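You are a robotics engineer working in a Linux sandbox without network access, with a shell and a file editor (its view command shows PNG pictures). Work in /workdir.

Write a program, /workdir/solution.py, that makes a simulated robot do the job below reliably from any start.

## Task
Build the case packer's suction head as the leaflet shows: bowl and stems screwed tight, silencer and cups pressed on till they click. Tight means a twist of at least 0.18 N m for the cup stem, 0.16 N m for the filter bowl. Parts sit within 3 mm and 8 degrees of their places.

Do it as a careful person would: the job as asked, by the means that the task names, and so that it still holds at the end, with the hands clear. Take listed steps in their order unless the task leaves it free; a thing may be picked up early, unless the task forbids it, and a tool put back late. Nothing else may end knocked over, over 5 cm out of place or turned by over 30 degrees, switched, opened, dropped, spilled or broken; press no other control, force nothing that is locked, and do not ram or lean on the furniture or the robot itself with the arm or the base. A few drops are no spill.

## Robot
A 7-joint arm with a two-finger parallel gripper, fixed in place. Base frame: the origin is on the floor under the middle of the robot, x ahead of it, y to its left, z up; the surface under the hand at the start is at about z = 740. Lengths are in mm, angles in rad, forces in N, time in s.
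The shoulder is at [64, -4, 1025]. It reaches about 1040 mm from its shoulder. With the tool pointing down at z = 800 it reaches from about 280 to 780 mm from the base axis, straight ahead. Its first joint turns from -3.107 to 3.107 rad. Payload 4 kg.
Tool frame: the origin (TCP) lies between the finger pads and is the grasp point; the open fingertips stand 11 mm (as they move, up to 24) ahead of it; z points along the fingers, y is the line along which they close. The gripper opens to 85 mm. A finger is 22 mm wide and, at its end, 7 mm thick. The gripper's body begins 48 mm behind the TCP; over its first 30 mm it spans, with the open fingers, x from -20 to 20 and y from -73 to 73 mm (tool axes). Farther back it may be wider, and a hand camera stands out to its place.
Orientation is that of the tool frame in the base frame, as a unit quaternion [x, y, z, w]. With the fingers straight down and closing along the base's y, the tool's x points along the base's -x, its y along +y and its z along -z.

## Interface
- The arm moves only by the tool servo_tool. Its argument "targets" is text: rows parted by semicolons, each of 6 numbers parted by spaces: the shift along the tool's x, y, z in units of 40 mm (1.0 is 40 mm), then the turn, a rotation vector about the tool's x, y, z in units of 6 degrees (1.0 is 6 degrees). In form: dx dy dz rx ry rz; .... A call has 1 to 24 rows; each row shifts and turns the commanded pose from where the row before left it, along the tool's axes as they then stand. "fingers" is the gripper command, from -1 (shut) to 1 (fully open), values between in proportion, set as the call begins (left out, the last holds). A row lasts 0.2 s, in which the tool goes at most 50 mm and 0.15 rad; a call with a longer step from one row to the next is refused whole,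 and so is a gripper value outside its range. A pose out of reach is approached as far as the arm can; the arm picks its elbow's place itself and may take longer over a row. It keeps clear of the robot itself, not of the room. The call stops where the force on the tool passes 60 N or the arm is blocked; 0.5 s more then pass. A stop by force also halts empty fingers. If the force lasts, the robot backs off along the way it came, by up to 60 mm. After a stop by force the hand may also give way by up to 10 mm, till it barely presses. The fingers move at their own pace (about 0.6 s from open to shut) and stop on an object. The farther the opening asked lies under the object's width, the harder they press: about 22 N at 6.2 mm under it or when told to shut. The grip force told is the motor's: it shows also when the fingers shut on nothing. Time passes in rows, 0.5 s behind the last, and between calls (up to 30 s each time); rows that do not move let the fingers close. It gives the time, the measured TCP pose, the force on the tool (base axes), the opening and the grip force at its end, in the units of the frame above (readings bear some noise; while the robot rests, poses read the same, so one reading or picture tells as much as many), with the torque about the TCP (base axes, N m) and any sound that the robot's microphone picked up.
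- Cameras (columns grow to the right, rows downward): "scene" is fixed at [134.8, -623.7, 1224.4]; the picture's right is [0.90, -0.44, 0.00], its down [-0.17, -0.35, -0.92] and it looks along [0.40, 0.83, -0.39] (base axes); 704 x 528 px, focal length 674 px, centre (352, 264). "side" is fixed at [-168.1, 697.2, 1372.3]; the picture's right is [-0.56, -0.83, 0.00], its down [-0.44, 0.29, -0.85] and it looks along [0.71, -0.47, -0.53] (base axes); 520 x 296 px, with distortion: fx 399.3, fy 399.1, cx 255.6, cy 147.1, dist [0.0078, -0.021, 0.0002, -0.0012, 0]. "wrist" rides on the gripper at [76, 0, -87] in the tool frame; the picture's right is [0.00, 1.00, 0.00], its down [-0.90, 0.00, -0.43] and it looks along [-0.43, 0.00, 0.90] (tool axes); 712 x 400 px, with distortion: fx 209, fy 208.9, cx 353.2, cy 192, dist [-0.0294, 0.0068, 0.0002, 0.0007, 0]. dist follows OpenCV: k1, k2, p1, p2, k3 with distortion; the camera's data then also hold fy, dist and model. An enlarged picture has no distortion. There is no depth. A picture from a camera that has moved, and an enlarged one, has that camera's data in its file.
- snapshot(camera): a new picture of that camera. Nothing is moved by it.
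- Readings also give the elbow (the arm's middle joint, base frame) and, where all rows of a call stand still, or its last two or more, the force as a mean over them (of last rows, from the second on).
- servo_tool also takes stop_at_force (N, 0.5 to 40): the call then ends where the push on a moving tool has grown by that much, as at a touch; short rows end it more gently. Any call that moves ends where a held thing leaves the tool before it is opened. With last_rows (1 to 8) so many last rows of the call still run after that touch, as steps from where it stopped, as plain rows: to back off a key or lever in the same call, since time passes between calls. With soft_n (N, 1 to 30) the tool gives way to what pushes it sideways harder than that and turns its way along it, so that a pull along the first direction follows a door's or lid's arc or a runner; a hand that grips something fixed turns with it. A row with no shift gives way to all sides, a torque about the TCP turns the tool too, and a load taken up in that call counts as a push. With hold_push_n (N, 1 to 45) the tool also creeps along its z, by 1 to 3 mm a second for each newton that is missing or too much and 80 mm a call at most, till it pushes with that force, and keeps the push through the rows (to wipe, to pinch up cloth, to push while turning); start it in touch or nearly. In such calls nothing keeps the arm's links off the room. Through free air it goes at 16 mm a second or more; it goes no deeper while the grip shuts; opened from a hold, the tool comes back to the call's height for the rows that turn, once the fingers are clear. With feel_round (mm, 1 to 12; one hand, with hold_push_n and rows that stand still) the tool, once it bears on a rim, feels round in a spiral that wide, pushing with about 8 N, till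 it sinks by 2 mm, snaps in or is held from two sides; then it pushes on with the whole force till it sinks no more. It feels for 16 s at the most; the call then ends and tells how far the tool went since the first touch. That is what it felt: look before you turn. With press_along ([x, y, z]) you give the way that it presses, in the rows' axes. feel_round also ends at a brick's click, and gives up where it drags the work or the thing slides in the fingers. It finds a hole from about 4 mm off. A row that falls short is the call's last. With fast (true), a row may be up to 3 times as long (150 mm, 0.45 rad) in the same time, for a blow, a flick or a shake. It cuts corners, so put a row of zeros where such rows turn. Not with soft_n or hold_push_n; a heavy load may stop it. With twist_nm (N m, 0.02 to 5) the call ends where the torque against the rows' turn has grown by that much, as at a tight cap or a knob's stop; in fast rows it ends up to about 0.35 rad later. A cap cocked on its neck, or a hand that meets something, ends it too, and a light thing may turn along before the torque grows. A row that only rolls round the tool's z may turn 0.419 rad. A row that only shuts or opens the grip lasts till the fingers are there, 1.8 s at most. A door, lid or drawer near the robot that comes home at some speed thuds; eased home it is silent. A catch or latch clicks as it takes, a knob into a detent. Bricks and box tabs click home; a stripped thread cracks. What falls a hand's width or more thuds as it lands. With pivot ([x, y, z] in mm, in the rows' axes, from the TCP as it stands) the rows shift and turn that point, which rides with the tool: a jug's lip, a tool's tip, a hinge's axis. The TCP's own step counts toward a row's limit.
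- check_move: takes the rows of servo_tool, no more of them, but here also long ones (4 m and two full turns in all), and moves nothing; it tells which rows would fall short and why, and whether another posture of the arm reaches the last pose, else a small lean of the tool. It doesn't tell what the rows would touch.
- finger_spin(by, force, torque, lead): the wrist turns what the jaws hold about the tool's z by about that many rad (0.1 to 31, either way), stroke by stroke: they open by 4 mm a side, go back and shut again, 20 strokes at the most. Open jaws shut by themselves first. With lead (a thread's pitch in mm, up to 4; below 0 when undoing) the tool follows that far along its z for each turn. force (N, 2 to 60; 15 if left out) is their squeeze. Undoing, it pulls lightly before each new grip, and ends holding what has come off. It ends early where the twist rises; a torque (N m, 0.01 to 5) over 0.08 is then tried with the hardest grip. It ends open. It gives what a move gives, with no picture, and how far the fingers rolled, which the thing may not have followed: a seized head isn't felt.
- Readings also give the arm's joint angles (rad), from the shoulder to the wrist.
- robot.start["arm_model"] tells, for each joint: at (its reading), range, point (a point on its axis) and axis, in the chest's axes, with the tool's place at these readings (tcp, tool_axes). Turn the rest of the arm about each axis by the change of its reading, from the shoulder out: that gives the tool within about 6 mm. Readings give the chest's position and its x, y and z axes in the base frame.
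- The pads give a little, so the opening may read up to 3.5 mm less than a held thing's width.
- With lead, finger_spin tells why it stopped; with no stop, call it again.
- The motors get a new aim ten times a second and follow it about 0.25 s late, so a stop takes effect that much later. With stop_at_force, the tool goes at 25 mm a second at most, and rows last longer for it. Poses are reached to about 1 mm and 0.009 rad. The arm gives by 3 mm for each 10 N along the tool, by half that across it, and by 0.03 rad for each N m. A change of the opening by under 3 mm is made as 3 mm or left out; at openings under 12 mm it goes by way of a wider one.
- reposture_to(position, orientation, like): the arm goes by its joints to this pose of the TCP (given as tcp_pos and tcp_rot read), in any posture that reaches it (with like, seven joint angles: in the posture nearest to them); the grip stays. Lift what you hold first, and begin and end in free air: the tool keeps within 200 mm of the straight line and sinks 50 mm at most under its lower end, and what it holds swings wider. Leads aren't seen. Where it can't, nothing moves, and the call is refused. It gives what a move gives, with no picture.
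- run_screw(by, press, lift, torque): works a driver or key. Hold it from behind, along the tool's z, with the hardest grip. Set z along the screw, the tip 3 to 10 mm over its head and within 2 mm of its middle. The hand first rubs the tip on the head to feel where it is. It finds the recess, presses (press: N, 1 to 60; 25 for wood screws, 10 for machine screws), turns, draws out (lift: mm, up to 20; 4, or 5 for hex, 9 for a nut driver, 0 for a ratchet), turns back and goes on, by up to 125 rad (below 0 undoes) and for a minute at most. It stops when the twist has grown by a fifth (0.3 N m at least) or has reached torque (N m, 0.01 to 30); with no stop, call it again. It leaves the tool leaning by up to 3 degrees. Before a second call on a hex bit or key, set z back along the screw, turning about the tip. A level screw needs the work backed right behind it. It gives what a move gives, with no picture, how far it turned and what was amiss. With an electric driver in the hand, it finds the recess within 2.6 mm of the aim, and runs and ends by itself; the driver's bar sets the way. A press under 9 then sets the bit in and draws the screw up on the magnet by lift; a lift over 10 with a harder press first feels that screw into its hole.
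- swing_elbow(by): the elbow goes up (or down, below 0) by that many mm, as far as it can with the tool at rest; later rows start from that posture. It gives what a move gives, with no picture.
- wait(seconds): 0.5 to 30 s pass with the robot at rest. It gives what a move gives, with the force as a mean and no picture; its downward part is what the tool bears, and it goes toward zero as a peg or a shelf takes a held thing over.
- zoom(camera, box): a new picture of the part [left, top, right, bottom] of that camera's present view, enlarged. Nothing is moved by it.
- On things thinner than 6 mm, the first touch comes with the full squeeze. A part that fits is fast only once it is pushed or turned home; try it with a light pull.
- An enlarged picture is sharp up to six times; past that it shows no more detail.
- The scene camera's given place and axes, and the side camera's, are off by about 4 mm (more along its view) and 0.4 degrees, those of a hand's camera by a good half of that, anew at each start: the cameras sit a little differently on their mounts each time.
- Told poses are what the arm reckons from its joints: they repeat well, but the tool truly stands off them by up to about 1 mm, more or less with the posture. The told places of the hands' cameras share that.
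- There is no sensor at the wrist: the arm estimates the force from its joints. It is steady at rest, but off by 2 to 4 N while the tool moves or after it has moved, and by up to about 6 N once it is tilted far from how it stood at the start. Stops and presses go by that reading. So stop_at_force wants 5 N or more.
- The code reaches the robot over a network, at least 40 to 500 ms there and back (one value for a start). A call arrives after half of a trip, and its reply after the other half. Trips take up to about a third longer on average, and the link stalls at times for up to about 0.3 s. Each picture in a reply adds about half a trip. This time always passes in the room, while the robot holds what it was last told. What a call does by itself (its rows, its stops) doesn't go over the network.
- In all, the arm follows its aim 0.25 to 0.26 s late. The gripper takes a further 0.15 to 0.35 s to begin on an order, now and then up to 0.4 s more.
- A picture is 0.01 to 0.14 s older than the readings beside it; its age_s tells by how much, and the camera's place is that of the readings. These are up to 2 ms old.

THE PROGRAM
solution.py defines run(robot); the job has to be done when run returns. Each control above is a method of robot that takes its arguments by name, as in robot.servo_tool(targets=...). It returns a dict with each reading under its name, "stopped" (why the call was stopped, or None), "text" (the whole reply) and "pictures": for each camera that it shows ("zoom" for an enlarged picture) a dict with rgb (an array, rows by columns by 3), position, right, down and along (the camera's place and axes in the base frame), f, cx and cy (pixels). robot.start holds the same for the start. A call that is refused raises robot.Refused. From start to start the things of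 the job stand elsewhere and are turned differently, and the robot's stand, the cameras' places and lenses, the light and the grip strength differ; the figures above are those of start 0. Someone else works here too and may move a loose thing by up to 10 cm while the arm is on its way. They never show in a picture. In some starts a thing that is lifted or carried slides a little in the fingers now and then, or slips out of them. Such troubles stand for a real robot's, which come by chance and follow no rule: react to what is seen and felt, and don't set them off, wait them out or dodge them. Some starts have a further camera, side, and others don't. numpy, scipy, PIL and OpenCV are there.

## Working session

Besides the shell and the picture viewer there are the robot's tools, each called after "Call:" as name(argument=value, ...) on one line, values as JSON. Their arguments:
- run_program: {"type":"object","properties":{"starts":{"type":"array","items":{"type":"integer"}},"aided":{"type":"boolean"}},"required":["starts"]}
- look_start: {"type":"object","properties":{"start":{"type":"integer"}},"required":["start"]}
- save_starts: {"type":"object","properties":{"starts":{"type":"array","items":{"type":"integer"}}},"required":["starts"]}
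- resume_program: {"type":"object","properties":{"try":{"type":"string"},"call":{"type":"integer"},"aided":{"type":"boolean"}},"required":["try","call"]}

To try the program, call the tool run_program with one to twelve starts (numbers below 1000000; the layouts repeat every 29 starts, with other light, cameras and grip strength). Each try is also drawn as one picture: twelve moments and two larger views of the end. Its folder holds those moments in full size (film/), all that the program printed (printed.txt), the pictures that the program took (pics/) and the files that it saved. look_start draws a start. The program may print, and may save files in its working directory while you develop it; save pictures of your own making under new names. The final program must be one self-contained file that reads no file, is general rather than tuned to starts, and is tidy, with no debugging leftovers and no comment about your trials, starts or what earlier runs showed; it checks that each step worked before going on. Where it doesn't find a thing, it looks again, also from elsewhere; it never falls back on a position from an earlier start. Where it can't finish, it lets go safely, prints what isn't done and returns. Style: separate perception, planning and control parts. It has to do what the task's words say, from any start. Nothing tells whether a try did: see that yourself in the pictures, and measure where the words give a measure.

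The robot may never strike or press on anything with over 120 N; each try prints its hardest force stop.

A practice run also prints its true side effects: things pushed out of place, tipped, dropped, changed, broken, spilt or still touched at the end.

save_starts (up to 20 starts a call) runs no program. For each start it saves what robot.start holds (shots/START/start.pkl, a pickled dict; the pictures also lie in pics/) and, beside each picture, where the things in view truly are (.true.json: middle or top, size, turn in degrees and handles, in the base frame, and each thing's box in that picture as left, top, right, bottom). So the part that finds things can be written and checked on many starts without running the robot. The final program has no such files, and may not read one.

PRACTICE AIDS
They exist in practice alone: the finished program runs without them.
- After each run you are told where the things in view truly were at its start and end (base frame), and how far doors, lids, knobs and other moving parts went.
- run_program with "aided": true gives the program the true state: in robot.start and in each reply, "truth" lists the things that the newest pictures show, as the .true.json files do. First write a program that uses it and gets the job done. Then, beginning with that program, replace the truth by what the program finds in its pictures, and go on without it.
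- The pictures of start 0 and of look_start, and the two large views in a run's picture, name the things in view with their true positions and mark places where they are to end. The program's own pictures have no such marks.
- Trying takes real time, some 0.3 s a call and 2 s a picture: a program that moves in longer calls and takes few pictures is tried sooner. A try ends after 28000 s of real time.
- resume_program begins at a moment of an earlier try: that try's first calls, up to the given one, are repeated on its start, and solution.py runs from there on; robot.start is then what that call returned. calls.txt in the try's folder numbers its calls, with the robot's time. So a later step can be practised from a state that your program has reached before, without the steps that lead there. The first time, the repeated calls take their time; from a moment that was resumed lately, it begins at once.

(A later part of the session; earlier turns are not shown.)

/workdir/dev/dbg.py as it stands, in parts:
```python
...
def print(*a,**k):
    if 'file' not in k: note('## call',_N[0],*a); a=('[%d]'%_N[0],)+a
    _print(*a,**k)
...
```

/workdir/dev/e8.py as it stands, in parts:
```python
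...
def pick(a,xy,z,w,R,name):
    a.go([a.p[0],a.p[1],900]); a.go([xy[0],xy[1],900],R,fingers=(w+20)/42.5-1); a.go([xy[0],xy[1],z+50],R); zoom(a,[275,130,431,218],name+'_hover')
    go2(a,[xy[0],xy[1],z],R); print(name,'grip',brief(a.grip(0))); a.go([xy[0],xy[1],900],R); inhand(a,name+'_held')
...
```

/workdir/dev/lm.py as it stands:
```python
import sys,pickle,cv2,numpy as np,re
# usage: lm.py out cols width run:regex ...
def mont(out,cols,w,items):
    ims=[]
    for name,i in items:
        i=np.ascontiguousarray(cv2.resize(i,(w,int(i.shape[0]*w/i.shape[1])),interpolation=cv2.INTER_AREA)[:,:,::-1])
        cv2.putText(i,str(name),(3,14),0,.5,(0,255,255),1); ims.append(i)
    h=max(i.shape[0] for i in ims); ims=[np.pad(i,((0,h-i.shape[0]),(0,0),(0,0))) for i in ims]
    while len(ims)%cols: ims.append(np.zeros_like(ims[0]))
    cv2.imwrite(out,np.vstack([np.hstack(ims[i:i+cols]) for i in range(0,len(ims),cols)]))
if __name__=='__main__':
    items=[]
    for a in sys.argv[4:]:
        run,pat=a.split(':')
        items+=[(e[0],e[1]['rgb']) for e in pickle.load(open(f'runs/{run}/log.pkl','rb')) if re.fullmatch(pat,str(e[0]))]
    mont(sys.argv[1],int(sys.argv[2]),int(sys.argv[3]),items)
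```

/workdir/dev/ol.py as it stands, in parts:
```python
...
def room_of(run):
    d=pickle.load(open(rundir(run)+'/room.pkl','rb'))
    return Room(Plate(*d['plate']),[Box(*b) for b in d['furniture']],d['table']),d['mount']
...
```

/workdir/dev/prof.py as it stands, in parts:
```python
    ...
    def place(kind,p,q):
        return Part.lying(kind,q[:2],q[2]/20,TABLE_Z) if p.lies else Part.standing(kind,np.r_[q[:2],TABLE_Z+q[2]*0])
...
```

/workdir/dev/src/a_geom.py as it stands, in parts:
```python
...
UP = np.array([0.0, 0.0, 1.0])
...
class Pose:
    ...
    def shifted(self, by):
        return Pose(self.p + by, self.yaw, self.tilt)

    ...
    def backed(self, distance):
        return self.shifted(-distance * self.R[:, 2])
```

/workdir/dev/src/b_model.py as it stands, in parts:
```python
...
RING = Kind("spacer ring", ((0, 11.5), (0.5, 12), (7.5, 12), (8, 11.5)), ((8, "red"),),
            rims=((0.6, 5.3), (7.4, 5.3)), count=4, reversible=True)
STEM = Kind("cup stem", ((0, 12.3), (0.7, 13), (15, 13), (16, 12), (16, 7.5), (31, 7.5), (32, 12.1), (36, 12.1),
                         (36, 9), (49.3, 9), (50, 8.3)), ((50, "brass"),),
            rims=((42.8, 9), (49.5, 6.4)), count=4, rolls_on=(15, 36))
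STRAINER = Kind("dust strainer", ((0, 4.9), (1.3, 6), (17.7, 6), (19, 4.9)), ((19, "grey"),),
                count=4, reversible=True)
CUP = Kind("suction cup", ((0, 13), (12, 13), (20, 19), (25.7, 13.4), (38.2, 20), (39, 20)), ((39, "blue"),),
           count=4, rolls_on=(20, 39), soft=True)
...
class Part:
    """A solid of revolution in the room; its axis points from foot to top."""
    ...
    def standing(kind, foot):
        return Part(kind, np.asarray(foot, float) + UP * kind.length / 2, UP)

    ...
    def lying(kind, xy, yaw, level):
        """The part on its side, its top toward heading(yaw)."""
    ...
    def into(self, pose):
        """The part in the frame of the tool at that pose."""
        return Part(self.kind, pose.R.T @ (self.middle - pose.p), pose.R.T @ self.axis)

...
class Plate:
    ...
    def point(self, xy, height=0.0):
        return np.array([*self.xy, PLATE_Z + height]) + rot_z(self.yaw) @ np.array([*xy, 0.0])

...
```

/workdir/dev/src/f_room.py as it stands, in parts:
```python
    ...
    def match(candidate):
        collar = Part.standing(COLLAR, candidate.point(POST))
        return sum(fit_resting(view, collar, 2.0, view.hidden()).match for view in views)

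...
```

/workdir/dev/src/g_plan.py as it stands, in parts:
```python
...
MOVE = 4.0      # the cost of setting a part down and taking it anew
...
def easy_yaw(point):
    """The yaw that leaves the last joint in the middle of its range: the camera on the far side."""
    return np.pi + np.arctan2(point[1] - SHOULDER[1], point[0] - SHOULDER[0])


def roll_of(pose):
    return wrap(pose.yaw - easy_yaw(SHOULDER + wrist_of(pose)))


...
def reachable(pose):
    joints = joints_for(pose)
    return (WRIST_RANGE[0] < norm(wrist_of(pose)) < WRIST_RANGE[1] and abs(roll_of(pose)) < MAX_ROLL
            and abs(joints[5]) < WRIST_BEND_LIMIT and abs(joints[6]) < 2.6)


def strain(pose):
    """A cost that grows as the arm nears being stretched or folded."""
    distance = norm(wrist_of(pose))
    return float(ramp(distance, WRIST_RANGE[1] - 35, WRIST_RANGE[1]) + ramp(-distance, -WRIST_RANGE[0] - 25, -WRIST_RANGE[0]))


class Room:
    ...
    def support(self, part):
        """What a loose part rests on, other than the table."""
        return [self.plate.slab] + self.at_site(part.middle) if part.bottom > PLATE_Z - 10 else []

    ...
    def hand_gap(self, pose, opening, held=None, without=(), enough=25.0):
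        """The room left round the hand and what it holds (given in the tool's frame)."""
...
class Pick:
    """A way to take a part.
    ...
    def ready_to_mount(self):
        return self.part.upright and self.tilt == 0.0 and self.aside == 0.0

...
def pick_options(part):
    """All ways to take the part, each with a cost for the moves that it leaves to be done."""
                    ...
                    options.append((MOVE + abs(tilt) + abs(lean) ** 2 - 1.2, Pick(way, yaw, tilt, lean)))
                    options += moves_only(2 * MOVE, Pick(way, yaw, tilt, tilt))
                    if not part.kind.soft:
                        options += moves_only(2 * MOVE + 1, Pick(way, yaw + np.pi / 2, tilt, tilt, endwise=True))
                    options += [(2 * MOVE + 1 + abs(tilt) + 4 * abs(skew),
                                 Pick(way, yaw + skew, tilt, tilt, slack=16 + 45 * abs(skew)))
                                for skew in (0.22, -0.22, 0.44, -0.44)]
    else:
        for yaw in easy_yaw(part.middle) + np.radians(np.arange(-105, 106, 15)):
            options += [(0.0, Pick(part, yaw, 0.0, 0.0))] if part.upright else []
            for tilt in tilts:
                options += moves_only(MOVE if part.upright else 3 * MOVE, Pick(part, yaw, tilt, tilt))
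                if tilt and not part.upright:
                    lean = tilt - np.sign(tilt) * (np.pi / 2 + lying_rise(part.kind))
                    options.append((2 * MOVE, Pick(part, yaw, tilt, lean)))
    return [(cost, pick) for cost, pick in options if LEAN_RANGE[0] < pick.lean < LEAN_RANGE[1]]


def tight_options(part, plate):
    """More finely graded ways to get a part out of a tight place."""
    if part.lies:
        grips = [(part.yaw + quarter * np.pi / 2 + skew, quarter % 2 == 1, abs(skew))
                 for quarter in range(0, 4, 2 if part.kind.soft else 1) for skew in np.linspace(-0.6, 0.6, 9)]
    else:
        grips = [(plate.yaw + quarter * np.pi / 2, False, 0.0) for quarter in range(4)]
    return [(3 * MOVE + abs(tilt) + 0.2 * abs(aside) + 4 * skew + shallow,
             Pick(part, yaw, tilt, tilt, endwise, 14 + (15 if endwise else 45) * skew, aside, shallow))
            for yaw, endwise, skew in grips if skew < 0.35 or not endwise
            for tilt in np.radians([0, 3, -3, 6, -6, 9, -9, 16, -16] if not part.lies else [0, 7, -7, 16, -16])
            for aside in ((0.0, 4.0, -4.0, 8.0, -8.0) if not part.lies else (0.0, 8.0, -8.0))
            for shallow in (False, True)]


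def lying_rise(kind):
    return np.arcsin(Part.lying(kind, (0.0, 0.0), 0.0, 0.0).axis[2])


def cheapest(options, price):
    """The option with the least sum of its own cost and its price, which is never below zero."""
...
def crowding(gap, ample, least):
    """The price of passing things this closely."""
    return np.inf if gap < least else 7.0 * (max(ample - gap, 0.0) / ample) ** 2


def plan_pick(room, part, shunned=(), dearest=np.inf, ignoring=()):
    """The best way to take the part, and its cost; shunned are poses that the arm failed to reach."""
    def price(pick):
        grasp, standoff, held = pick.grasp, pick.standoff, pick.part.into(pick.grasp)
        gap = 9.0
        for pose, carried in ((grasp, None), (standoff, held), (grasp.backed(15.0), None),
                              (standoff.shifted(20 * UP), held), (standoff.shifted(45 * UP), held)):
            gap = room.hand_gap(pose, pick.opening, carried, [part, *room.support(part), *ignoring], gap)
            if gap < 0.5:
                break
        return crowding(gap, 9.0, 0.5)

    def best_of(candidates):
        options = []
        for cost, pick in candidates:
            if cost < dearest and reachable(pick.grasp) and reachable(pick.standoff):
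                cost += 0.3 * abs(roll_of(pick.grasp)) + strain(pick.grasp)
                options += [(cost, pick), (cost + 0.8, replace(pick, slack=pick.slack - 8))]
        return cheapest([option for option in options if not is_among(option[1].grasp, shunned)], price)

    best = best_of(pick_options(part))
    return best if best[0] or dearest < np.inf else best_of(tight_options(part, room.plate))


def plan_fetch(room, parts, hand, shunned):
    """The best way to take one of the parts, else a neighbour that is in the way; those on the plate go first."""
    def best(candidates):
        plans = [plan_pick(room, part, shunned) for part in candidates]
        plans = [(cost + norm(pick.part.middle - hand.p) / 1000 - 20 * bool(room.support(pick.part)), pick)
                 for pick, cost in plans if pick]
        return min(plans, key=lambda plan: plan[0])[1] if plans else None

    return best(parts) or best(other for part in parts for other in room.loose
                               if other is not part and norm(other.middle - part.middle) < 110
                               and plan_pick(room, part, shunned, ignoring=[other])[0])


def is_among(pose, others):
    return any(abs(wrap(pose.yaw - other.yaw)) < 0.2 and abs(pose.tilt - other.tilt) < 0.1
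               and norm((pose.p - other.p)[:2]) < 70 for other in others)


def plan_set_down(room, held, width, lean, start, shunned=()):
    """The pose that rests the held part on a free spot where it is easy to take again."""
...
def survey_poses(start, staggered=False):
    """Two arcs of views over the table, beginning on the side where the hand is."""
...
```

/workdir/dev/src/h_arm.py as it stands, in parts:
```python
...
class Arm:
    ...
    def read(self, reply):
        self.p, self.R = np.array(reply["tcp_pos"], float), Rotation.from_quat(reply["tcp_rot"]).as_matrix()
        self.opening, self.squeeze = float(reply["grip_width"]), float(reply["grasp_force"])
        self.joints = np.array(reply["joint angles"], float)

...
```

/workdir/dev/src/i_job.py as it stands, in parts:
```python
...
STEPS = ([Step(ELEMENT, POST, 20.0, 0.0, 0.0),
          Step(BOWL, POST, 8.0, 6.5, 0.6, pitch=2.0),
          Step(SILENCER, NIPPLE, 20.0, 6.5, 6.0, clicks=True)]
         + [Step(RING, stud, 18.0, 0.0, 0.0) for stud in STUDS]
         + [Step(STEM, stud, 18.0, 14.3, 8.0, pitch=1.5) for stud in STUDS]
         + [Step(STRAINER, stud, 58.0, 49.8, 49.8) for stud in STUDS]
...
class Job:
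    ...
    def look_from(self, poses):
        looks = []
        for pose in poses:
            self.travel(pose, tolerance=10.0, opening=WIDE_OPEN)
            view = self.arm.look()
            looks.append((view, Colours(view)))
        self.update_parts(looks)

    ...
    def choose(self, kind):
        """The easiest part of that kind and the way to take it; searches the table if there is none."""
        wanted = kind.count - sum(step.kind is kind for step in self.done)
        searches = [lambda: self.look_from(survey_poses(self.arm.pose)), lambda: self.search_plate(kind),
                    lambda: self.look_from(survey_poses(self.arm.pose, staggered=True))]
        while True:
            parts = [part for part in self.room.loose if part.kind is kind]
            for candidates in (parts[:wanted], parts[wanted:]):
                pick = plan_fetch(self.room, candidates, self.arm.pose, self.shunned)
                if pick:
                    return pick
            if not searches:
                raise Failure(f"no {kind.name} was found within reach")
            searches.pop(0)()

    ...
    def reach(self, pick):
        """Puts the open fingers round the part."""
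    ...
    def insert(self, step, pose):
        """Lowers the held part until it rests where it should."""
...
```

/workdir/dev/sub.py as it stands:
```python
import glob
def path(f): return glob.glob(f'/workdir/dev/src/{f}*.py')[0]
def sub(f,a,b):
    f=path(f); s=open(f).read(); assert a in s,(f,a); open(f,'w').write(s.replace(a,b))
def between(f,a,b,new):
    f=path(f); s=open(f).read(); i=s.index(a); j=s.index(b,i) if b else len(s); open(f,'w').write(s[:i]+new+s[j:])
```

```bash
cd /workdir; cat > /tmp/p.py <<'E'
exec(open('/workdir/dev/sub.py').read())
between('g','def tight_options','def lying_rise','''def tight_options(part, plate):
    """More finely graded ways that only get a part out of a tight place."""
    if part.lies:
        moves, tilts, asides = 2, (0, 7, -7, 16, -16), (0.0, 8.0, -8.0)
        ways = [(part.yaw + quarter * np.pi / 2 + skew, quarter % 2 == 1, abs(skew))
                for quarter in range(0, 4, 2 if part.kind.soft else 1) for skew in np.linspace(-0.6, 0.6, 9)]
    else:
        moves, tilts, asides = 1 if part.upright else 3, (0, 3, -3, 6, -6, 9, -9, 16, -16), (0.0, 4.0, -4.0, 8.0, -8.0)
        ways = [(plate.yaw + quarter * np.pi / 2, False, 0.0) for quarter in range(4)]
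    return [(moves * MOVE + 1.5 + abs(tilt) + 0.2 * abs(aside) + 4 * skew + shallow,
             Pick(part, yaw, tilt, tilt, endwise, 16 + (15 if endwise else 45) * skew, aside, shallow))
            for yaw, endwise, skew in ways if skew < 0.35 or not endwise
            for tilt in np.radians(tilts) for aside in asides for shallow in (False, True)]


''')
between('g','def plan_pick','def plan_fetch','''def plan_pick(room, part, shunned=(), dearest=np.inf, ignoring=()):
    """The best way to take the part, and its cost; shunned are poses that the arm failed to reach."""
    def price(pick):
        grasp = pick.grasp
        if not (reachable(grasp) and reachable(pick.standoff)) or is_among(grasp, shunned):
            return np.inf
        gap, standoff, held = 9.0, pick.standoff, pick.part.into(grasp)
        for pose, carried in ((grasp, None), (standoff, held), (grasp.backed(15.0), None),
                              (standoff.shifted(20 * UP), held), (standoff.shifted(45 * UP), held)):
            gap = room.hand_gap(pose, pick.opening, carried, [part, *room.support(part), *ignoring], gap)
            if gap < 0.5:
                return np.inf
        return crowding(gap, 9.0, 0.5) + crowding(gap, 2.5, 0.5) + 0.3 * abs(roll_of(grasp)) + strain(grasp)

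    options = [option for option in pick_options(part) + tight_options(part, room.plate) if option[0] < dearest]
    return cheapest(options + [(cost + 0.8, replace(pick, slack=pick.slack - 8)) for cost, pick in options], price)


''')
sub('g','''        return self.part.upright and self.tilt == 0.0 and self.aside == 0.0''','''        return self.part.upright and self.tilt == 0.0 and self.aside == 0.0 and not self.shallow''')
sub('g','''        for yaw in easy_yaw(part.middle) + np.radians(np.arange(-105, 106, 15)):
            options += [(0.0, Pick(part, yaw, 0.0, 0.0))] if part.upright else []
''','''        for yaw in easy_yaw(part.middle) + np.radians(np.arange(-105, 106, 15)):
            options += [(0.0, Pick(part, yaw, 0.0, 0.0))] if part.upright else []
''')
sub('i','''                    lambda: self.look_from(survey_poses(self.arm.pose, staggered=True))]''','''                    self.shunned.clear, lambda: self.look_from(survey_poses(self.arm.pose, staggered=True))]''')
E
python3 /tmp/p.py; time python3 dev/mc.py 700 2
cat > /tmp/a.py <<'E'
exec(open('/workdir/dev/ol.py').read())
room,mount=room_of('024_start8')
room.mounted=[Part.standing(s.kind,room.plate.point(s.site,s.seat)) for s in STEPS[:6]]
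for part in (Part.standing(RING,(722.5,95,740)),Part.standing(STRAINER,(724,1,740)),Part.standing(CUP,(480,-172,740)),Part.lying(STEM,(587,436),0.,740)):
    t=time.time(); k,c=plan_pick(room,part); print(part.kind.name,c,np.degrees([k.yaw,k.tilt,k.lean]),k.aside,k.shallow,k.slack,room.hand_gap(k.grasp,k.opening),time.time()-t)
t=time.time(); print(plan_set_down(room,k.part.into(k.grasp),26,k.lean,k.grasp).p,time.time()-t)
E
python3 /tmp/a.py
```

```text
filter element none 0/100 gap<1.5: 0 t max 4.4
filter bowl none 0/100 gap<1.5: 0 t max 1.9
silencer none 0/100 gap<1.5: 0 t max 4.6
spacer ring none 1/100 gap<1.5: 0 t max 5.0
     388 [595. 143.] [125. -59.] 13.2 0
cup stem none 0/100 gap<1.5: 1 t max 4.8
dust strainer none 0/100 gap<1.5: 0 t max 6.8
suction cup none 0/100 gap<1.5: 0 t max 5.0
spacer ring 10.35704484284747 [180.89   6.     6.  ] -8.0 False 16.0 3.6354830086285403 2.741255521774292
dust strainer 8.523489748005225 [180.89   6.     6.  ] -8.0 False 16.0 6.053717828814421 3.2321298122406006
suction cup 0.0 [157.73   0.     0.  ] 0.0 False 16.0 25.0 0.046872854232788086
cup stem 8.210179536701514 [180.   0.   0.] 0.0 False 16.0 25.0 0.030832529067993164
[471.39 194.72 770.  ] 4.836766958236694
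real	4m14.292s
user	7m27.468s
sys	0m0.624s
```

```bash
cd /workdir; for s in 6 7 9 10 11 12 13 14 15 16 17; do echo "== $s"; grep -v "^real" runs/024_start$s/printed.txt | cut -c1-120; done; awk '/^[0-9]+ /{n=$1} n>=164&&n<=190' runs/024_start6/log.txt | grep -v "^   fit" | sed -E 's/ \| T: \[[^]]*\]//; s/ \| F: \[[^]]*\]//; s/, / /g' | cut -c1-260
```

```text
== 6
[171] Setback: it found no way there; nothing moved.
[183] Setback: it found no way there; nothing moved.
[263] Setback: the part slipped in the fingers.
[288] Setback: the fingers did not close on the spacer ring.
[299] Setback: the fingers did not close on the spacer ring.
[310] Setback: the fingers did not close on the spacer ring.
[375] Setback: the part slipped in the fingers.
[467] Setback: the part slipped in the fingers.
[652] The suction head is built.
== 7
[514] The suction head is built.
== 9
[484] The suction head is built.
== 10
[387] Setback: the part slipped in the fingers.
[501] The suction head is built.
== 11
[102] Setback: the fingers met something.
[231] Setback: the arm did not get to a pose.
[497] The suction head is built.
== 12
[512] The suction head is built.
== 13
[499] The suction head is built.
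== 14
[227] Setback: the part slipped in the fingers.
[532] Setback: the part slipped in the fingers.
[563] The suction head is built.
== 15
[474] The suction head is built.
== 16
[81] Setback: the part slipped in the fingers.
[180] Setback: the spacer ring has moved in the fingers.
[225] Setback: it found no way there; nothing moved.
[353] Setback: the part slipped in the fingers.
[630] The suction head is built.
== 17
[376] Setback: the suction cup has moved in the fingers.
[485] The suction head is built.
164 zoom close_in<fetch pic 65 
165 servo creep<reach {'stop_at_force': 8.0 'n': 5} 381.1 | [441.5 301.3 765.7] | w: 39.6 | g: 0.0 | q: [1.114 0.887 0.737 1.728 2.367 -0.846 -2.484]
166 servo grip<grasp<take<fetch {'fingers': -1.0 'n': 1} 382.3 | [441.5 301.3 765.6] | w: 24.0 | g: 31.8 | q: [1.114 0.887 0.737 1.728 2.365 -0.846 -2.484]
167 servo take<fetch {'n': 1} 383.0 | [441.1 301.8 786.1] | w: 24.0 | g: 31.8 | q: [1.133 0.845 0.752 1.726 2.412 -0.866 -2.531]
168 zoom measure_held<take<fetch pic 66 
   measure_held True held [-0.1   0.96 21.6 ] [-0.  0. -1.] (1.7s)
169 servo travel<travel<align {'n': 15} 387.0 | [545.1 115.9 871.2] | w: 24.0 | g: 31.8 | q: [0.867 1.513 2.047 1.599 1.655 -2.049 -3.063] | out of reach approached as far as the arm can: row 13 (row 13: joint 6 7 at its end (1 is at the shoulder); short by 9.
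170 servo travel<align {'n': 2} 388.0 | [543.2 113.6 926.6] | w: 24.0 | g: 32.2 | q: [0.867 1.382 2.047 1.538 1.763 -2.051 -3.056] | out of reach approached as far as the arm can: row 2 (row 2: joint 6 7 at its end (1 is at the shoulder); short by 34.0 mm and 
171 reposture_to untwist<travel<align REFUSED it found no way there; nothing moved
## call 171 Setback: it found no way there; nothing moved.
172 wait wait<resume {'seconds': 2.0} 390.6 | [543.2 113.7 926.2] | w: 24.0 | g: 31.6 | q: [0.867 1.384 2.047 1.538 1.763 -2.051 -3.056]
173 servo travel<travel<set_down<resume {'n': 9} 393.8 | [412.9 33.9 795.4] | w: 24.0 | g: 31.6 | q: [0.965 1.25 1.632 2.168 1.876 -1.44 -1.861]
174 zoom measure_held<set_down<resume pic 67 
   measure_held True held [-0.06  0.9  21.6 ] [-0.  0. -1.] (1.7s)
175 servo creep<set_down {'stop_at_force': 8.0 'n': 5} 395.6 | [414.2 33.6 773.7] | w: 24.0 | g: 31.2 | q: [0.948 1.279 1.578 2.182 1.815 -1.414 -1.838]
176 servo set_down<resume {'stop_at_force': 6.0 'n': 22} 398.3 | [414.6 33.9 765.3] | w: 24.0 | g: 32.7 | q: [0.946 1.302 1.566 2.187 1.787 -1.415 -1.829] | stopped in row 10: the force on the tool changed by as much as was asked; the commanded pose now lies o
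177 servo grip<release<let_go<set_down<resume {'fingers': -0.15 'n': 1} 399.5 | [414.6 34.0 765.3] | w: 36.0 | g: 0.2 | q: [0.946 1.302 1.566 2.187 1.787 -1.415 -1.829]
178 servo let_go<set_down<resume {'n': 1} 400.2 | [414.3 33.8 783.1] | w: 36.0 | g: 0.0 | q: [0.955 1.264 1.597 2.175 1.841 -1.421 -1.848]
179 servo travel<travel<revisit<finish {'fingers': 0.04 'n': 11} 403.1 | [538.5 83.4 858.5] | w: 44.0 | g: 0.0 | q: [0.862 1.459 1.936 1.667 1.733 -1.916 -3.068] | out of reach approached as far as the arm can: row 10 (row 10: joint 7 at its end (1 is at the s
180 servo travel<travel<revisit<finish {'stop_at_force': 10.0 'n': 1} 403.8 | [539.4 82.5 858.2] | w: 44.0 | g: 0.0 | q: [0.841 1.51 2.002 1.663 1.688 -1.988 -3.06] | out of reach approached as far as the arm can: row 1 (row 1: joint 7 at its end (1 is at the 
181 servo travel<travel<revisit<finish {'stop_at_force': 10.0 'n': 1} 404.6 | [539.4 84.5 859.2] | w: 44.0 | g: 0.1 | q: [0.826 1.548 2.058 1.662 1.651 -2.049 -3.06] | out of reach approached as far as the arm can: row 1 (row 1: joint 6 7 at its end (1 is at t
182 servo travel<revisit<finish<resume {'n': 3} 405.8 | [537.7 83.0 925.8] | w: 44.0 | g: 0.0 | q: [0.827 1.391 2.066 1.588 1.78 -2.051 -3.063] | out of reach approached as far as the arm can: row 3 (row 3: joint 6 7 at its end (1 is at the shoulder); short by
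183 reposture_to untwist<travel<revisit<finish<resume REFUSED it found no way there; nothing moved
## call 183 Setback: it found no way there; nothing moved.
184 wait wait<resume {'seconds': 2.0} 408.4 | [537.6 83.0 926.1] | w: 44.0 | g: 0.2 | q: [0.827 1.391 2.068 1.587 1.78 -2.053 -3.063]
185 servo travel<travel<revisit<finish {'fingers': 0.04 'n': 3} 409.2 | [537.6 83.0 926.1] | w: 44.0 | g: 0.1 | q: [0.827 1.391 2.068 1.587 1.78 -2.053 -3.063] | out of reach approached as far as the arm can: row 1 (row 1: joint 6 7 at its end (1 is at the sho
186 servo travel<revisit<finish<resume {'n': 1} 409.9 | [536.1 80.6 948.3] | w: 44.0 | g: 0.0 | q: [0.827 1.335 2.066 1.564 1.822 -2.051 -3.058] | out of reach approached as far as the arm can: row 1 (row 1: joint 6 7 at its end (1 is at the shoulder); short b
187 repos untwist<travel<revisit<finish<resume {} 425.2 | [536.2 81.5 948.7] | w: 44.0 | g: 0.1 | q: [0.176 0.496 0.003 1.525 0.009 1.121 -0.949]
188 servo travel<travel<revisit<finish {'fingers': 0.04 'n': 4} 426.7 | [551.2 88.2 859.1] | w: 44.0 | g: 0.1 | q: [0.183 0.637 0.023 1.6 -0.03 0.899 -1.014]
189 zoom examine<revisit<finish<resume pic 68 
   examine None (1.1s)
   nudge False (0.0s)
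190 servo travel<travel<look_from<look_around {'fingers': 1.0 'n': 15} 430.5 | [515.6 63.2 911.7] | w: 85.2 | g: 0.1 | q: [-0.248 0.456 -0.436 1.81 0.134 0.771 0.496]
```

```bash
cd /workdir; cat > dev/qs.py <<'E'
import re,sys,glob,numpy as np
def rows(run):
    out=[]
    for l in open(run+'/log.txt'):
        m=re.match(r'(\d+) (\w+) (\S+) .*?\| \[([^\]]*)\].*q: \[([^\]]*)\]',l)
        if m: out.append((int(m[1]),m[2],m[3],np.array(eval(m[4])),np.array(eval(m[5]))))
    return out
if __name__=='__main__':
  for r in sorted(glob.glob(f'runs/{sys.argv[1]}_*')):
    R=rows(r); Q=np.array([x[4] for x in R])
    flip=(np.abs(Q[:,4])>1.7)
    segs=[]; 
    for x,f in zip(R,flip):
        if f:
            if segs and x[0]-segs[-1][1]<4: segs[-1][1]=x[0]
            else: segs.append([x[0],x[0]])
    print(r[5:],'max|q3| %.2f max q2 %.2f max|q7| %.2f'%(np.abs(Q[:,2]).max(),Q[:,1].max(),np.abs(Q[:,6]).max()),'|q3|>1: %d'%(np.abs(Q[:,2])>1).sum(),'flipped',segs)
E
python3 dev/qs.py 024; python3 - <<'E'
import sys; sys.path.insert(0,'/workdir/dev')
from qs import *
np.set_printoptions(precision=2,suppress=True,linewidth=170)
for x in rows('/workdir/runs/024_start6'):
    if 128<x[0]<166: print(x[0],x[2][:30],x[3].round(),x[4])
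E
```

```text
024_start10 max|q3| 1.28 max q2 1.43 max|q7| 2.92 |q3|>1: 14 flipped [[268, 273]]
024_start11 max|q3| 1.56 max q2 1.76 max|q7| 3.06 |q3|>1: 18 flipped [[211, 229], [278, 284], [320, 325]]
024_start12 max|q3| 1.44 max q2 1.63 max|q7| 2.98 |q3|>1: 55 flipped [[129, 134], [141, 146]]
024_start13 max|q3| 1.38 max q2 1.44 max|q7| 2.92 |q3|>1: 52 flipped [[100, 105], [184, 184]]
024_start14 max|q3| 1.48 max q2 1.64 max|q7| 3.00 |q3|>1: 90 flipped [[129, 134], [215, 220], [239, 244], [280, 285]]
024_start15 max|q3| 1.24 max q2 1.35 max|q7| 2.88 |q3|>1: 40 flipped [[81, 86], [154, 158], [216, 223]]
024_start16 max|q3| 2.53 max q2 1.51 max|q7| 2.93 |q3|>1: 51 flipped [[68, 74]]
024_start17 max|q3| 1.04 max q2 1.37 max|q7| 2.92 |q3|>1: 10 flipped [[172, 177]]
024_start6 max|q3| 2.07 max q2 1.55 max|q7| 3.07 |q3|>1: 39 flipped [[141, 186], [301, 333]]
024_start7 max|q3| 1.18 max q2 1.56 max|q7| 2.93 |q3|>1: 6 flipped [[341, 351]]
024_start8 max|q3| 1.03 max q2 1.22 max|q7| 2.87 |q3|>1: 1 flipped []
024_start9 max|q3| 1.91 max q2 1.49 max|q7| 3.06 |q3|>1: 33 flipped [[81, 86], [153, 179]]
129 travel<travel<set_down<fetch [414. 173. 798.] [-0.26  0.84 -1.07  2.2   1.38  0.74 -1.3 ]
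131 creep<set_down [415. 172. 775.] [-0.23  0.88 -1.01  2.21  1.48  0.72 -1.38]
132 set_down<fetch [415. 173. 768.] [-0.21  0.9  -0.99  2.22  1.51  0.71 -1.41]
133 grip<release<let_go<set_down<f [415. 173. 768.] [-0.21  0.9  -0.99  2.22  1.51  0.71 -1.42]
134 let_go<set_down<fetch [409. 170. 798.] [-0.26  0.82 -1.06  2.22  1.38  0.72 -1.32]
135 travel<travel<close_in<fetch [447. 188. 795.] [ 0.07  1.32 -1.    1.08  0.7   1.82 -0.52]
137 creep<reach [423. 177. 767.] [ 0.04  1.34 -1.    1.2   0.72  1.74 -0.56]
138 grip<grasp<take<fetch [424. 177. 767.] [ 0.04  1.34 -1.    1.2   0.72  1.74 -0.56]
139 take<fetch [445. 190. 796.] [ 0.09  1.32 -1.    1.08  0.7   1.83 -0.52]
141 travel<travel<set_down<fetch [462. 202. 798.] [ 0.47  0.96 -0.63  2.39  2.05  1.36 -2.96]
143 travel<travel<set_down<fetch [470. 185. 798.] [-0.6   1.02 -0.89  2.36  3.07  0.39 -1.91]
145 creep<set_down [471. 185. 777.] [-0.63  1.13 -0.93  2.35  2.94  0.45 -1.71]
146 set_down<fetch [470. 185. 772.] [-0.68  1.22 -1.01  2.35  2.75  0.49 -1.46]
147 grip<release<let_go<set_down<f [470. 185. 772.] [-0.68  1.22 -1.01  2.35  2.75  0.49 -1.46]
148 let_go<set_down<fetch [456. 163. 798.] [-0.76  1.13 -1.06  2.39  2.67  0.42 -1.42]
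149 travel<travel<close_in<fetch [481. 198. 818.] [ 0.95  0.77  0.81  1.78  2.43 -0.91 -2.5 ]
151 creep<reach [480. 199. 780.] [ 0.93  0.84  0.78  1.8   2.37 -0.84 -2.48]
152 grip<grasp<take<fetch [480. 199. 780.] [ 0.93  0.84  0.78  1.8   2.37 -0.84 -2.48]
153 take<fetch [480. 199. 818.] [ 0.96  0.78  0.83  1.78  2.43 -0.92 -2.51]
155 travel<travel<align [597. -34. 882.] [ 0.45  0.84  0.97  1.44  2.43 -1.23 -2.61]
157 creep<lower [595. -36. 855.] [ 0.44  0.88  0.95  1.48  2.4  -1.18 -2.58]
158 lower<insert [595. -36. 835.] [ 0.43  0.9   0.93  1.5   2.37 -1.13 -2.55]
159 press<click<fasten [595. -36. 834.] [ 0.43  0.91  0.93  1.5   2.37 -1.13 -2.55]
160 grip<release<confirm<fasten [595. -36. 834.] [ 0.43  0.91  0.93  1.5   2.37 -1.13 -2.55]
161 confirm<fasten [594. -35. 870.] [ 0.44  0.86  0.97  1.46  2.41 -1.21 -2.58]
163 travel<travel<close_in<fetch [441. 303. 786.] [ 1.14  0.85  0.77  1.71  2.4  -0.89 -2.53]
165 creep<reach [442. 301. 766.] [ 1.11  0.89  0.74  1.73  2.37 -0.85 -2.48]
```

```bash
cd /workdir; cat > dev/lq.sh <<'E'
#!/bin/bash
awk -v a=$2 -v b=$3 '/^[0-9]+ /{n=$1} n>=a&&n<=b' /workdir/runs/$1/log.txt | grep -v "^   fit" | sed -E 's/ \| T: \[[^]]*\]//; s/, / /g; s/travel<travel/travel/; s/out of reach approached as far as the arm can/OOR/; s/\(1 is at the shoulder\)//; s/the force on the tool changed.*/FORCE/; s/(<[a-z_]+)(<[a-z_]+)+/\1/; s/.stop_at_force./saf/;s/  +/ /g' | cut -c1-${4:-230}
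E
chmod +x dev/lq.sh; dev/lq.sh 024_start16 205 232; echo; dev/lq.sh 024_start11 222 240
```

```text
205 servo travel<look_from {'fingers': 1.0 'n': 6} 462.4 | [318.0 -183.4 993.5] | F: [0.6 0.6 0.5] | w: 85.3 | g: 0.0 | q: [-2.021 0.147 -1.51 2.04 0.201 0.958 -0.201]
206 snapshot look_from<choose pic 65 
207 servo travel<look_from {'fingers': 1.0 'n': 6} 464.5 | [367.4 -0.6 993.7] | F: [0.4 1.0 1.2] | w: 85.3 | g: 0.0 | q: [-1.602 0.096 -1.644 2.058 0.12 0.953 -0.099]
208 snapshot look_from<choose pic 66 
209 servo travel<look_from {'fingers': 1.0 'n': 6} 466.6 | [317.5 185.7 992.7] | F: [0.1 0.0 0.8] | w: 85.3 | g: 0.1 | q: [-1.285 -0.052 -1.805 2.04 -0.075 0.951 0.14]
210 snapshot look_from<choose pic 67 
211 servo travel<look_from {'fingers': 1.0 'n': 6} 468.6 | [180.2 320.6 993.3] | F: [-0.1 0.3 0.5] | w: 85.3 | g: 0.1 | q: [-1.021 -0.122 -2.073 1.981 -0.148 0.963 0.225]
212 snapshot look_from<choose pic 68 
213 servo travel<look_from {'fingers': 1.0 'n': 10} 471.5 | [450.2 533.1 977.7] | F: [1.1 0.0 -0.5] | w: 85.3 | g: 0.0 | q: [-1.902 -0.642 -2.527 1.382 -0.597 0.799 0.463]
214 snapshot look_from<choose pic 69 
215 servo travel<look_from {'fingers': 1.0 'n': 8} 474.2 | [603.7 347.2 979.5] | F: [0.9 -1.1 -0.4] | w: 85.3 | g: 0.1 | q: [-2.213 -0.627 -2.447 1.436 -0.646 0.798 0.51]
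216 snapshot look_from<choose pic 70 
217 servo travel<look_from {'fingers': 1.0 'n': 7} 476.4 | [686.3 120.5 977.9] | F: [1.3 -0.8 0.6] | w: 85.3 | g: 0.1 | q: [-2.545 -0.634 -2.367 1.464 -0.717 0.813 0.562]
218 snapshot look_from<choose pic 71 
219 servo travel<look_from {'fingers': 1.0 'n': 7} 478.9 | [685.6 -121.0 978.8] | F: [1.1 -1.1 -0.4] | w: 85.3 | g: 0.0 | q: [-2.885 -0.654 -2.288 1.464 -0.778 0.843 0.604]
220 snapshot look_from<choose pic 72 
221 servo travel<look_from {'fingers': 1.0 'n': 7} 481.4 | [605.7 -341.9 978.2] | F: [0.2 -0.4 0.8] | w: 85.3 | g: 0.1 | q: [-3.061 -1.061 -1.522 1.435 -1.421 1.36 0.848] | OOR: row 6 (row 6: joint 1 at its end ; short by 5.0 mm a
222 snapshot look_from<choose pic 73 
223 servo travel<look_from {'fingers': 1.0 'n': 7} 482.5 | [604.9 -343.0 977.7] | F: [0.8 -0.2 -0.1] | w: 85.3 | g: 0.0 | q: [-3.063 -1.045 -1.545 1.436 -1.403 1.339 0.848] | OOR: row 1 (row 1: joint 1 at its end ; short by 40.0 m
224 servo travel<look_from {'n': 1} 483.3 | [605.0 -342.9 977.4] | F: [0.7 -0.3 0.0] | w: 85.3 | g: 0.1 | q: [-3.061 -1.045 -1.545 1.436 -1.403 1.339 0.848]
225 reposture_to untwist<travel REFUSED it found no way there; nothing moved
## call 225 Setback: it found no way there; nothing moved.
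226 wait wait<resume {'seconds': 2.0} 486.0 | [605.0 -342.8 977.5] | F: [0.8 -0.2 -0.1] | w: 85.3 | g: 0.0 | q: [-3.061 -1.045 -1.545 1.436 -1.403 1.339 0.848]
227 servo travel<look_from {'fingers': 1.0 'n': 7} 486.9 | [605.0 -342.9 977.5] | F: [0.8 -0.2 0.0] | w: 85.3 | g: 0.2 | q: [-3.061 -1.045 -1.545 1.436 -1.403 1.339 0.848] | OOR: row 1 (row 1: joint 1 at its end ; short by 7.0 mm 
228 servo travel<look_from {'n': 1} 487.7 | [605.0 -342.9 977.5] | F: [0.7 -0.3 0.0] | w: 85.3 | g: 0.0 | q: [-3.061 -1.045 -1.545 1.436 -1.403 1.339 0.848]
229 repos untwist<travel {} 502.2 | [605.1 -343.1 977.2] | F: [0.1 0.0 1.3] | w: 85.3 | g: 0.0 | q: [-0.562 0.541 0.003 1.468 -0.005 0.653 0.007]
230 servo travel<look_from {'fingers': 1.0 'n': 7} 504.2 | [575.7 -342.1 912.1] | F: [0.8 -0.8 1.9] | w: 85.3 | g: 0.0 | q: [-0.73 0.749 -0.176 1.218 0.024 1.037 0.581]
231 snapshot look_from<look_around pic 74 
232 servo travel<look_from {'fingers': 1.0 'n': 10} 507.2 | [592.7 -316.8 910.3] | F: [0.2 0.8 0.9] | w: 85.3 | g: 0.0 | q: [-0.375 0.744 0.215 1.227 -0.052 1.035 -0.559]

222 finge spin<screw {'by': 31.0 'force': 20 'torque': 0.3 'lead': 1.5} 583.9 | [552.2 87.5 827.3] | F: [-0.9 2.2 0.7] | w: 40.5 | g: 0.1 | q: [0.717 0.864 0.953 1.644 2.344 -1.068 -1.107] | fingers rolled: 10.612 | strokes: 6
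223 finge spin<screw {'by': 31.0 'force': 20 'torque': 0.3 'lead': 1.5} 633.0 | [552.2 88.0 828.5] | F: [0.7 1.7 1.3] | w: 39.6 | g: 0.1 | q: [0.614 0.784 0.742 1.639 2.515 -0.97 -0.302] | fingers rolled: 4.241 | strokes: 7 | stop
224 servo unwind<screw {'n': 7} 635.9 | [552.3 88.4 828.1] | F: [0.3 3.0 1.5] | w: 39.6 | g: 0.0 | q: [0.876 1.187 1.489 1.646 1.948 -1.47 -2.492]
225 servo grip<release {'fingers': -0.18 'n': 1} 636.8 | [552.4 88.2 829.0] | F: [-0.8 2.0 2.2] | w: 34.9 | g: 0.0 | q: [0.876 1.185 1.489 1.646 1.948 -1.47 -2.492]
226 servo confirm<fasten {'n': 3} 638.0 | [552.3 87.6 891.3] | F: [-0.4 2.2 0.3] | w: 34.9 | g: 0.1 | q: [0.885 1.096 1.559 1.581 2.042 -1.557 -2.536]
227 zoom examine<confirm pic 68 
 examine rise -0.3 (1.7s)
 work_through DONE cup stem (88.0 43.0) t=638 real=661 (201.1s)
 choose stem [437. 352. 753.] yaw0 roll -31 tilt 40 lean -52 end 0 slack 16 aside 0 (0.2s)
228 servo travel<close_in {'fingers': -0.01 'n': 11} 640.2 | [504.2 253.4 918.9] | F: [-0.4 2.4 0.9] | w: 41.7 | g: 0.0 | q: [0.831 1.143 1.297 0.977 2.112 -2.054 -3.065] | OOR: row 6 (row 6: joint 6 7 at its end ; short by 17.0 m
229 servo travel<close_in {'n': 1} 640.9 | [498.5 249.8 938.5] | F: [0.4 1.9 2.6] | w: 41.7 | g: 0.1 | q: [0.838 1.094 1.276 0.998 2.155 -2.051 -3.063] | OOR: row 1 (row 1: joint 6 7 at its end ; short by 22.0 mm and 0.0 rad)
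230 repos untwist<travel {} 666.8 | [498.9 250.0 938.4] | F: [-1.1 3.5 2.0] | w: 41.7 | g: 0.0 | q: [0.408 0.859 0.017 0.976 -0.199 1.714 -0.414]
231 servo travel<close_in {'fingers': -0.01 'n': 7} 668.6 | [469.8 342.4 937.2] | F: [-0.3 2.5 2.6] | w: 41.7 | g: 0.0 | q: [0.419 1.168 -0.473 0.504 0.002 2.051 -0.737] | OOR: row 4 (row 4: joint 6 at its end ; short by 9.0 mm an
## call 231 Setback: the arm did not get to a pose.
232 wait wait<resume {'seconds': 2.0} 671.2 | [469.6 342.6 937.1] | F: [-0.5 2.3 2.3] | w: 41.7 | g: 0.1 | q: [0.419 1.168 -0.471 0.504 0.0 2.051 -0.737]
233 servo travel<look_from {'fingers': 1.0 'n': 13} 674.4 | [460.3 314.8 911.9] | F: [0.7 2.7 1.5] | w: 85.2 | g: 0.1 | q: [0.127 0.635 -0.761 1.637 0.443 0.899 0.236]
234 snapshot look_from<look_around pic 69 
235 servo travel<look_from {'fingers': 1.0 'n': 10} 677.2 | [441.0 338.1 911.1] | F: [0.2 0.7 0.4] | w: 85.2 | g: 0.1 | q: [0.546 0.541 -0.361 1.649 0.386 0.88 -0.934]
236 snapshot look_from<look_around pic 70 
 update_parts stem [508. 296. 753.] yaw-80; stem [435. 351. 753.] yaw0; stem [650. 261. 753.] yaw-40; cup [ 615. -223. 760.] up; cup [ 699. -131. 760.] up; cup [ 509. -329. 760.] up; cup [ 781. -281. 760.] up; strainer [704. -54. 
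 choose stem [435. 351. 753.] yaw0 roll -33 tilt 32 lean -60 end 0 slack 16 aside 0 (0.3s)
237 servo travel<close_in {'fingers': -0.01 'n': 9} 680.3 | [458.9 350.5 806.3] | F: [-0.2 2.2 2.2] | w: 42.3 | g: 0.0 | q: [0.414 1.166 -0.407 0.881 0.04 1.585 -0.675]
238 zoom close_in<fetch pic 71 
239 servo creep<reach {saf: 8.0 'n': 10} 683.3 | [435.5 351.5 767.7] | F: [-0.7 3.4 1.6] | w: 42.3 | g: 0.1 | q: [0.393 1.173 -0.422 1.03 0.037 1.424 -0.731]
240 servo grip<grasp {'fingers': -1.0 'n': 1} 685.2 | [435.8 351.7 767.7] | F: [-0.7 2.9 0.7] | w: 26.0 | g: 21.9 | q: [0.391 1.168 -0.424 1.037 0.037 1.415 -0.73]
```

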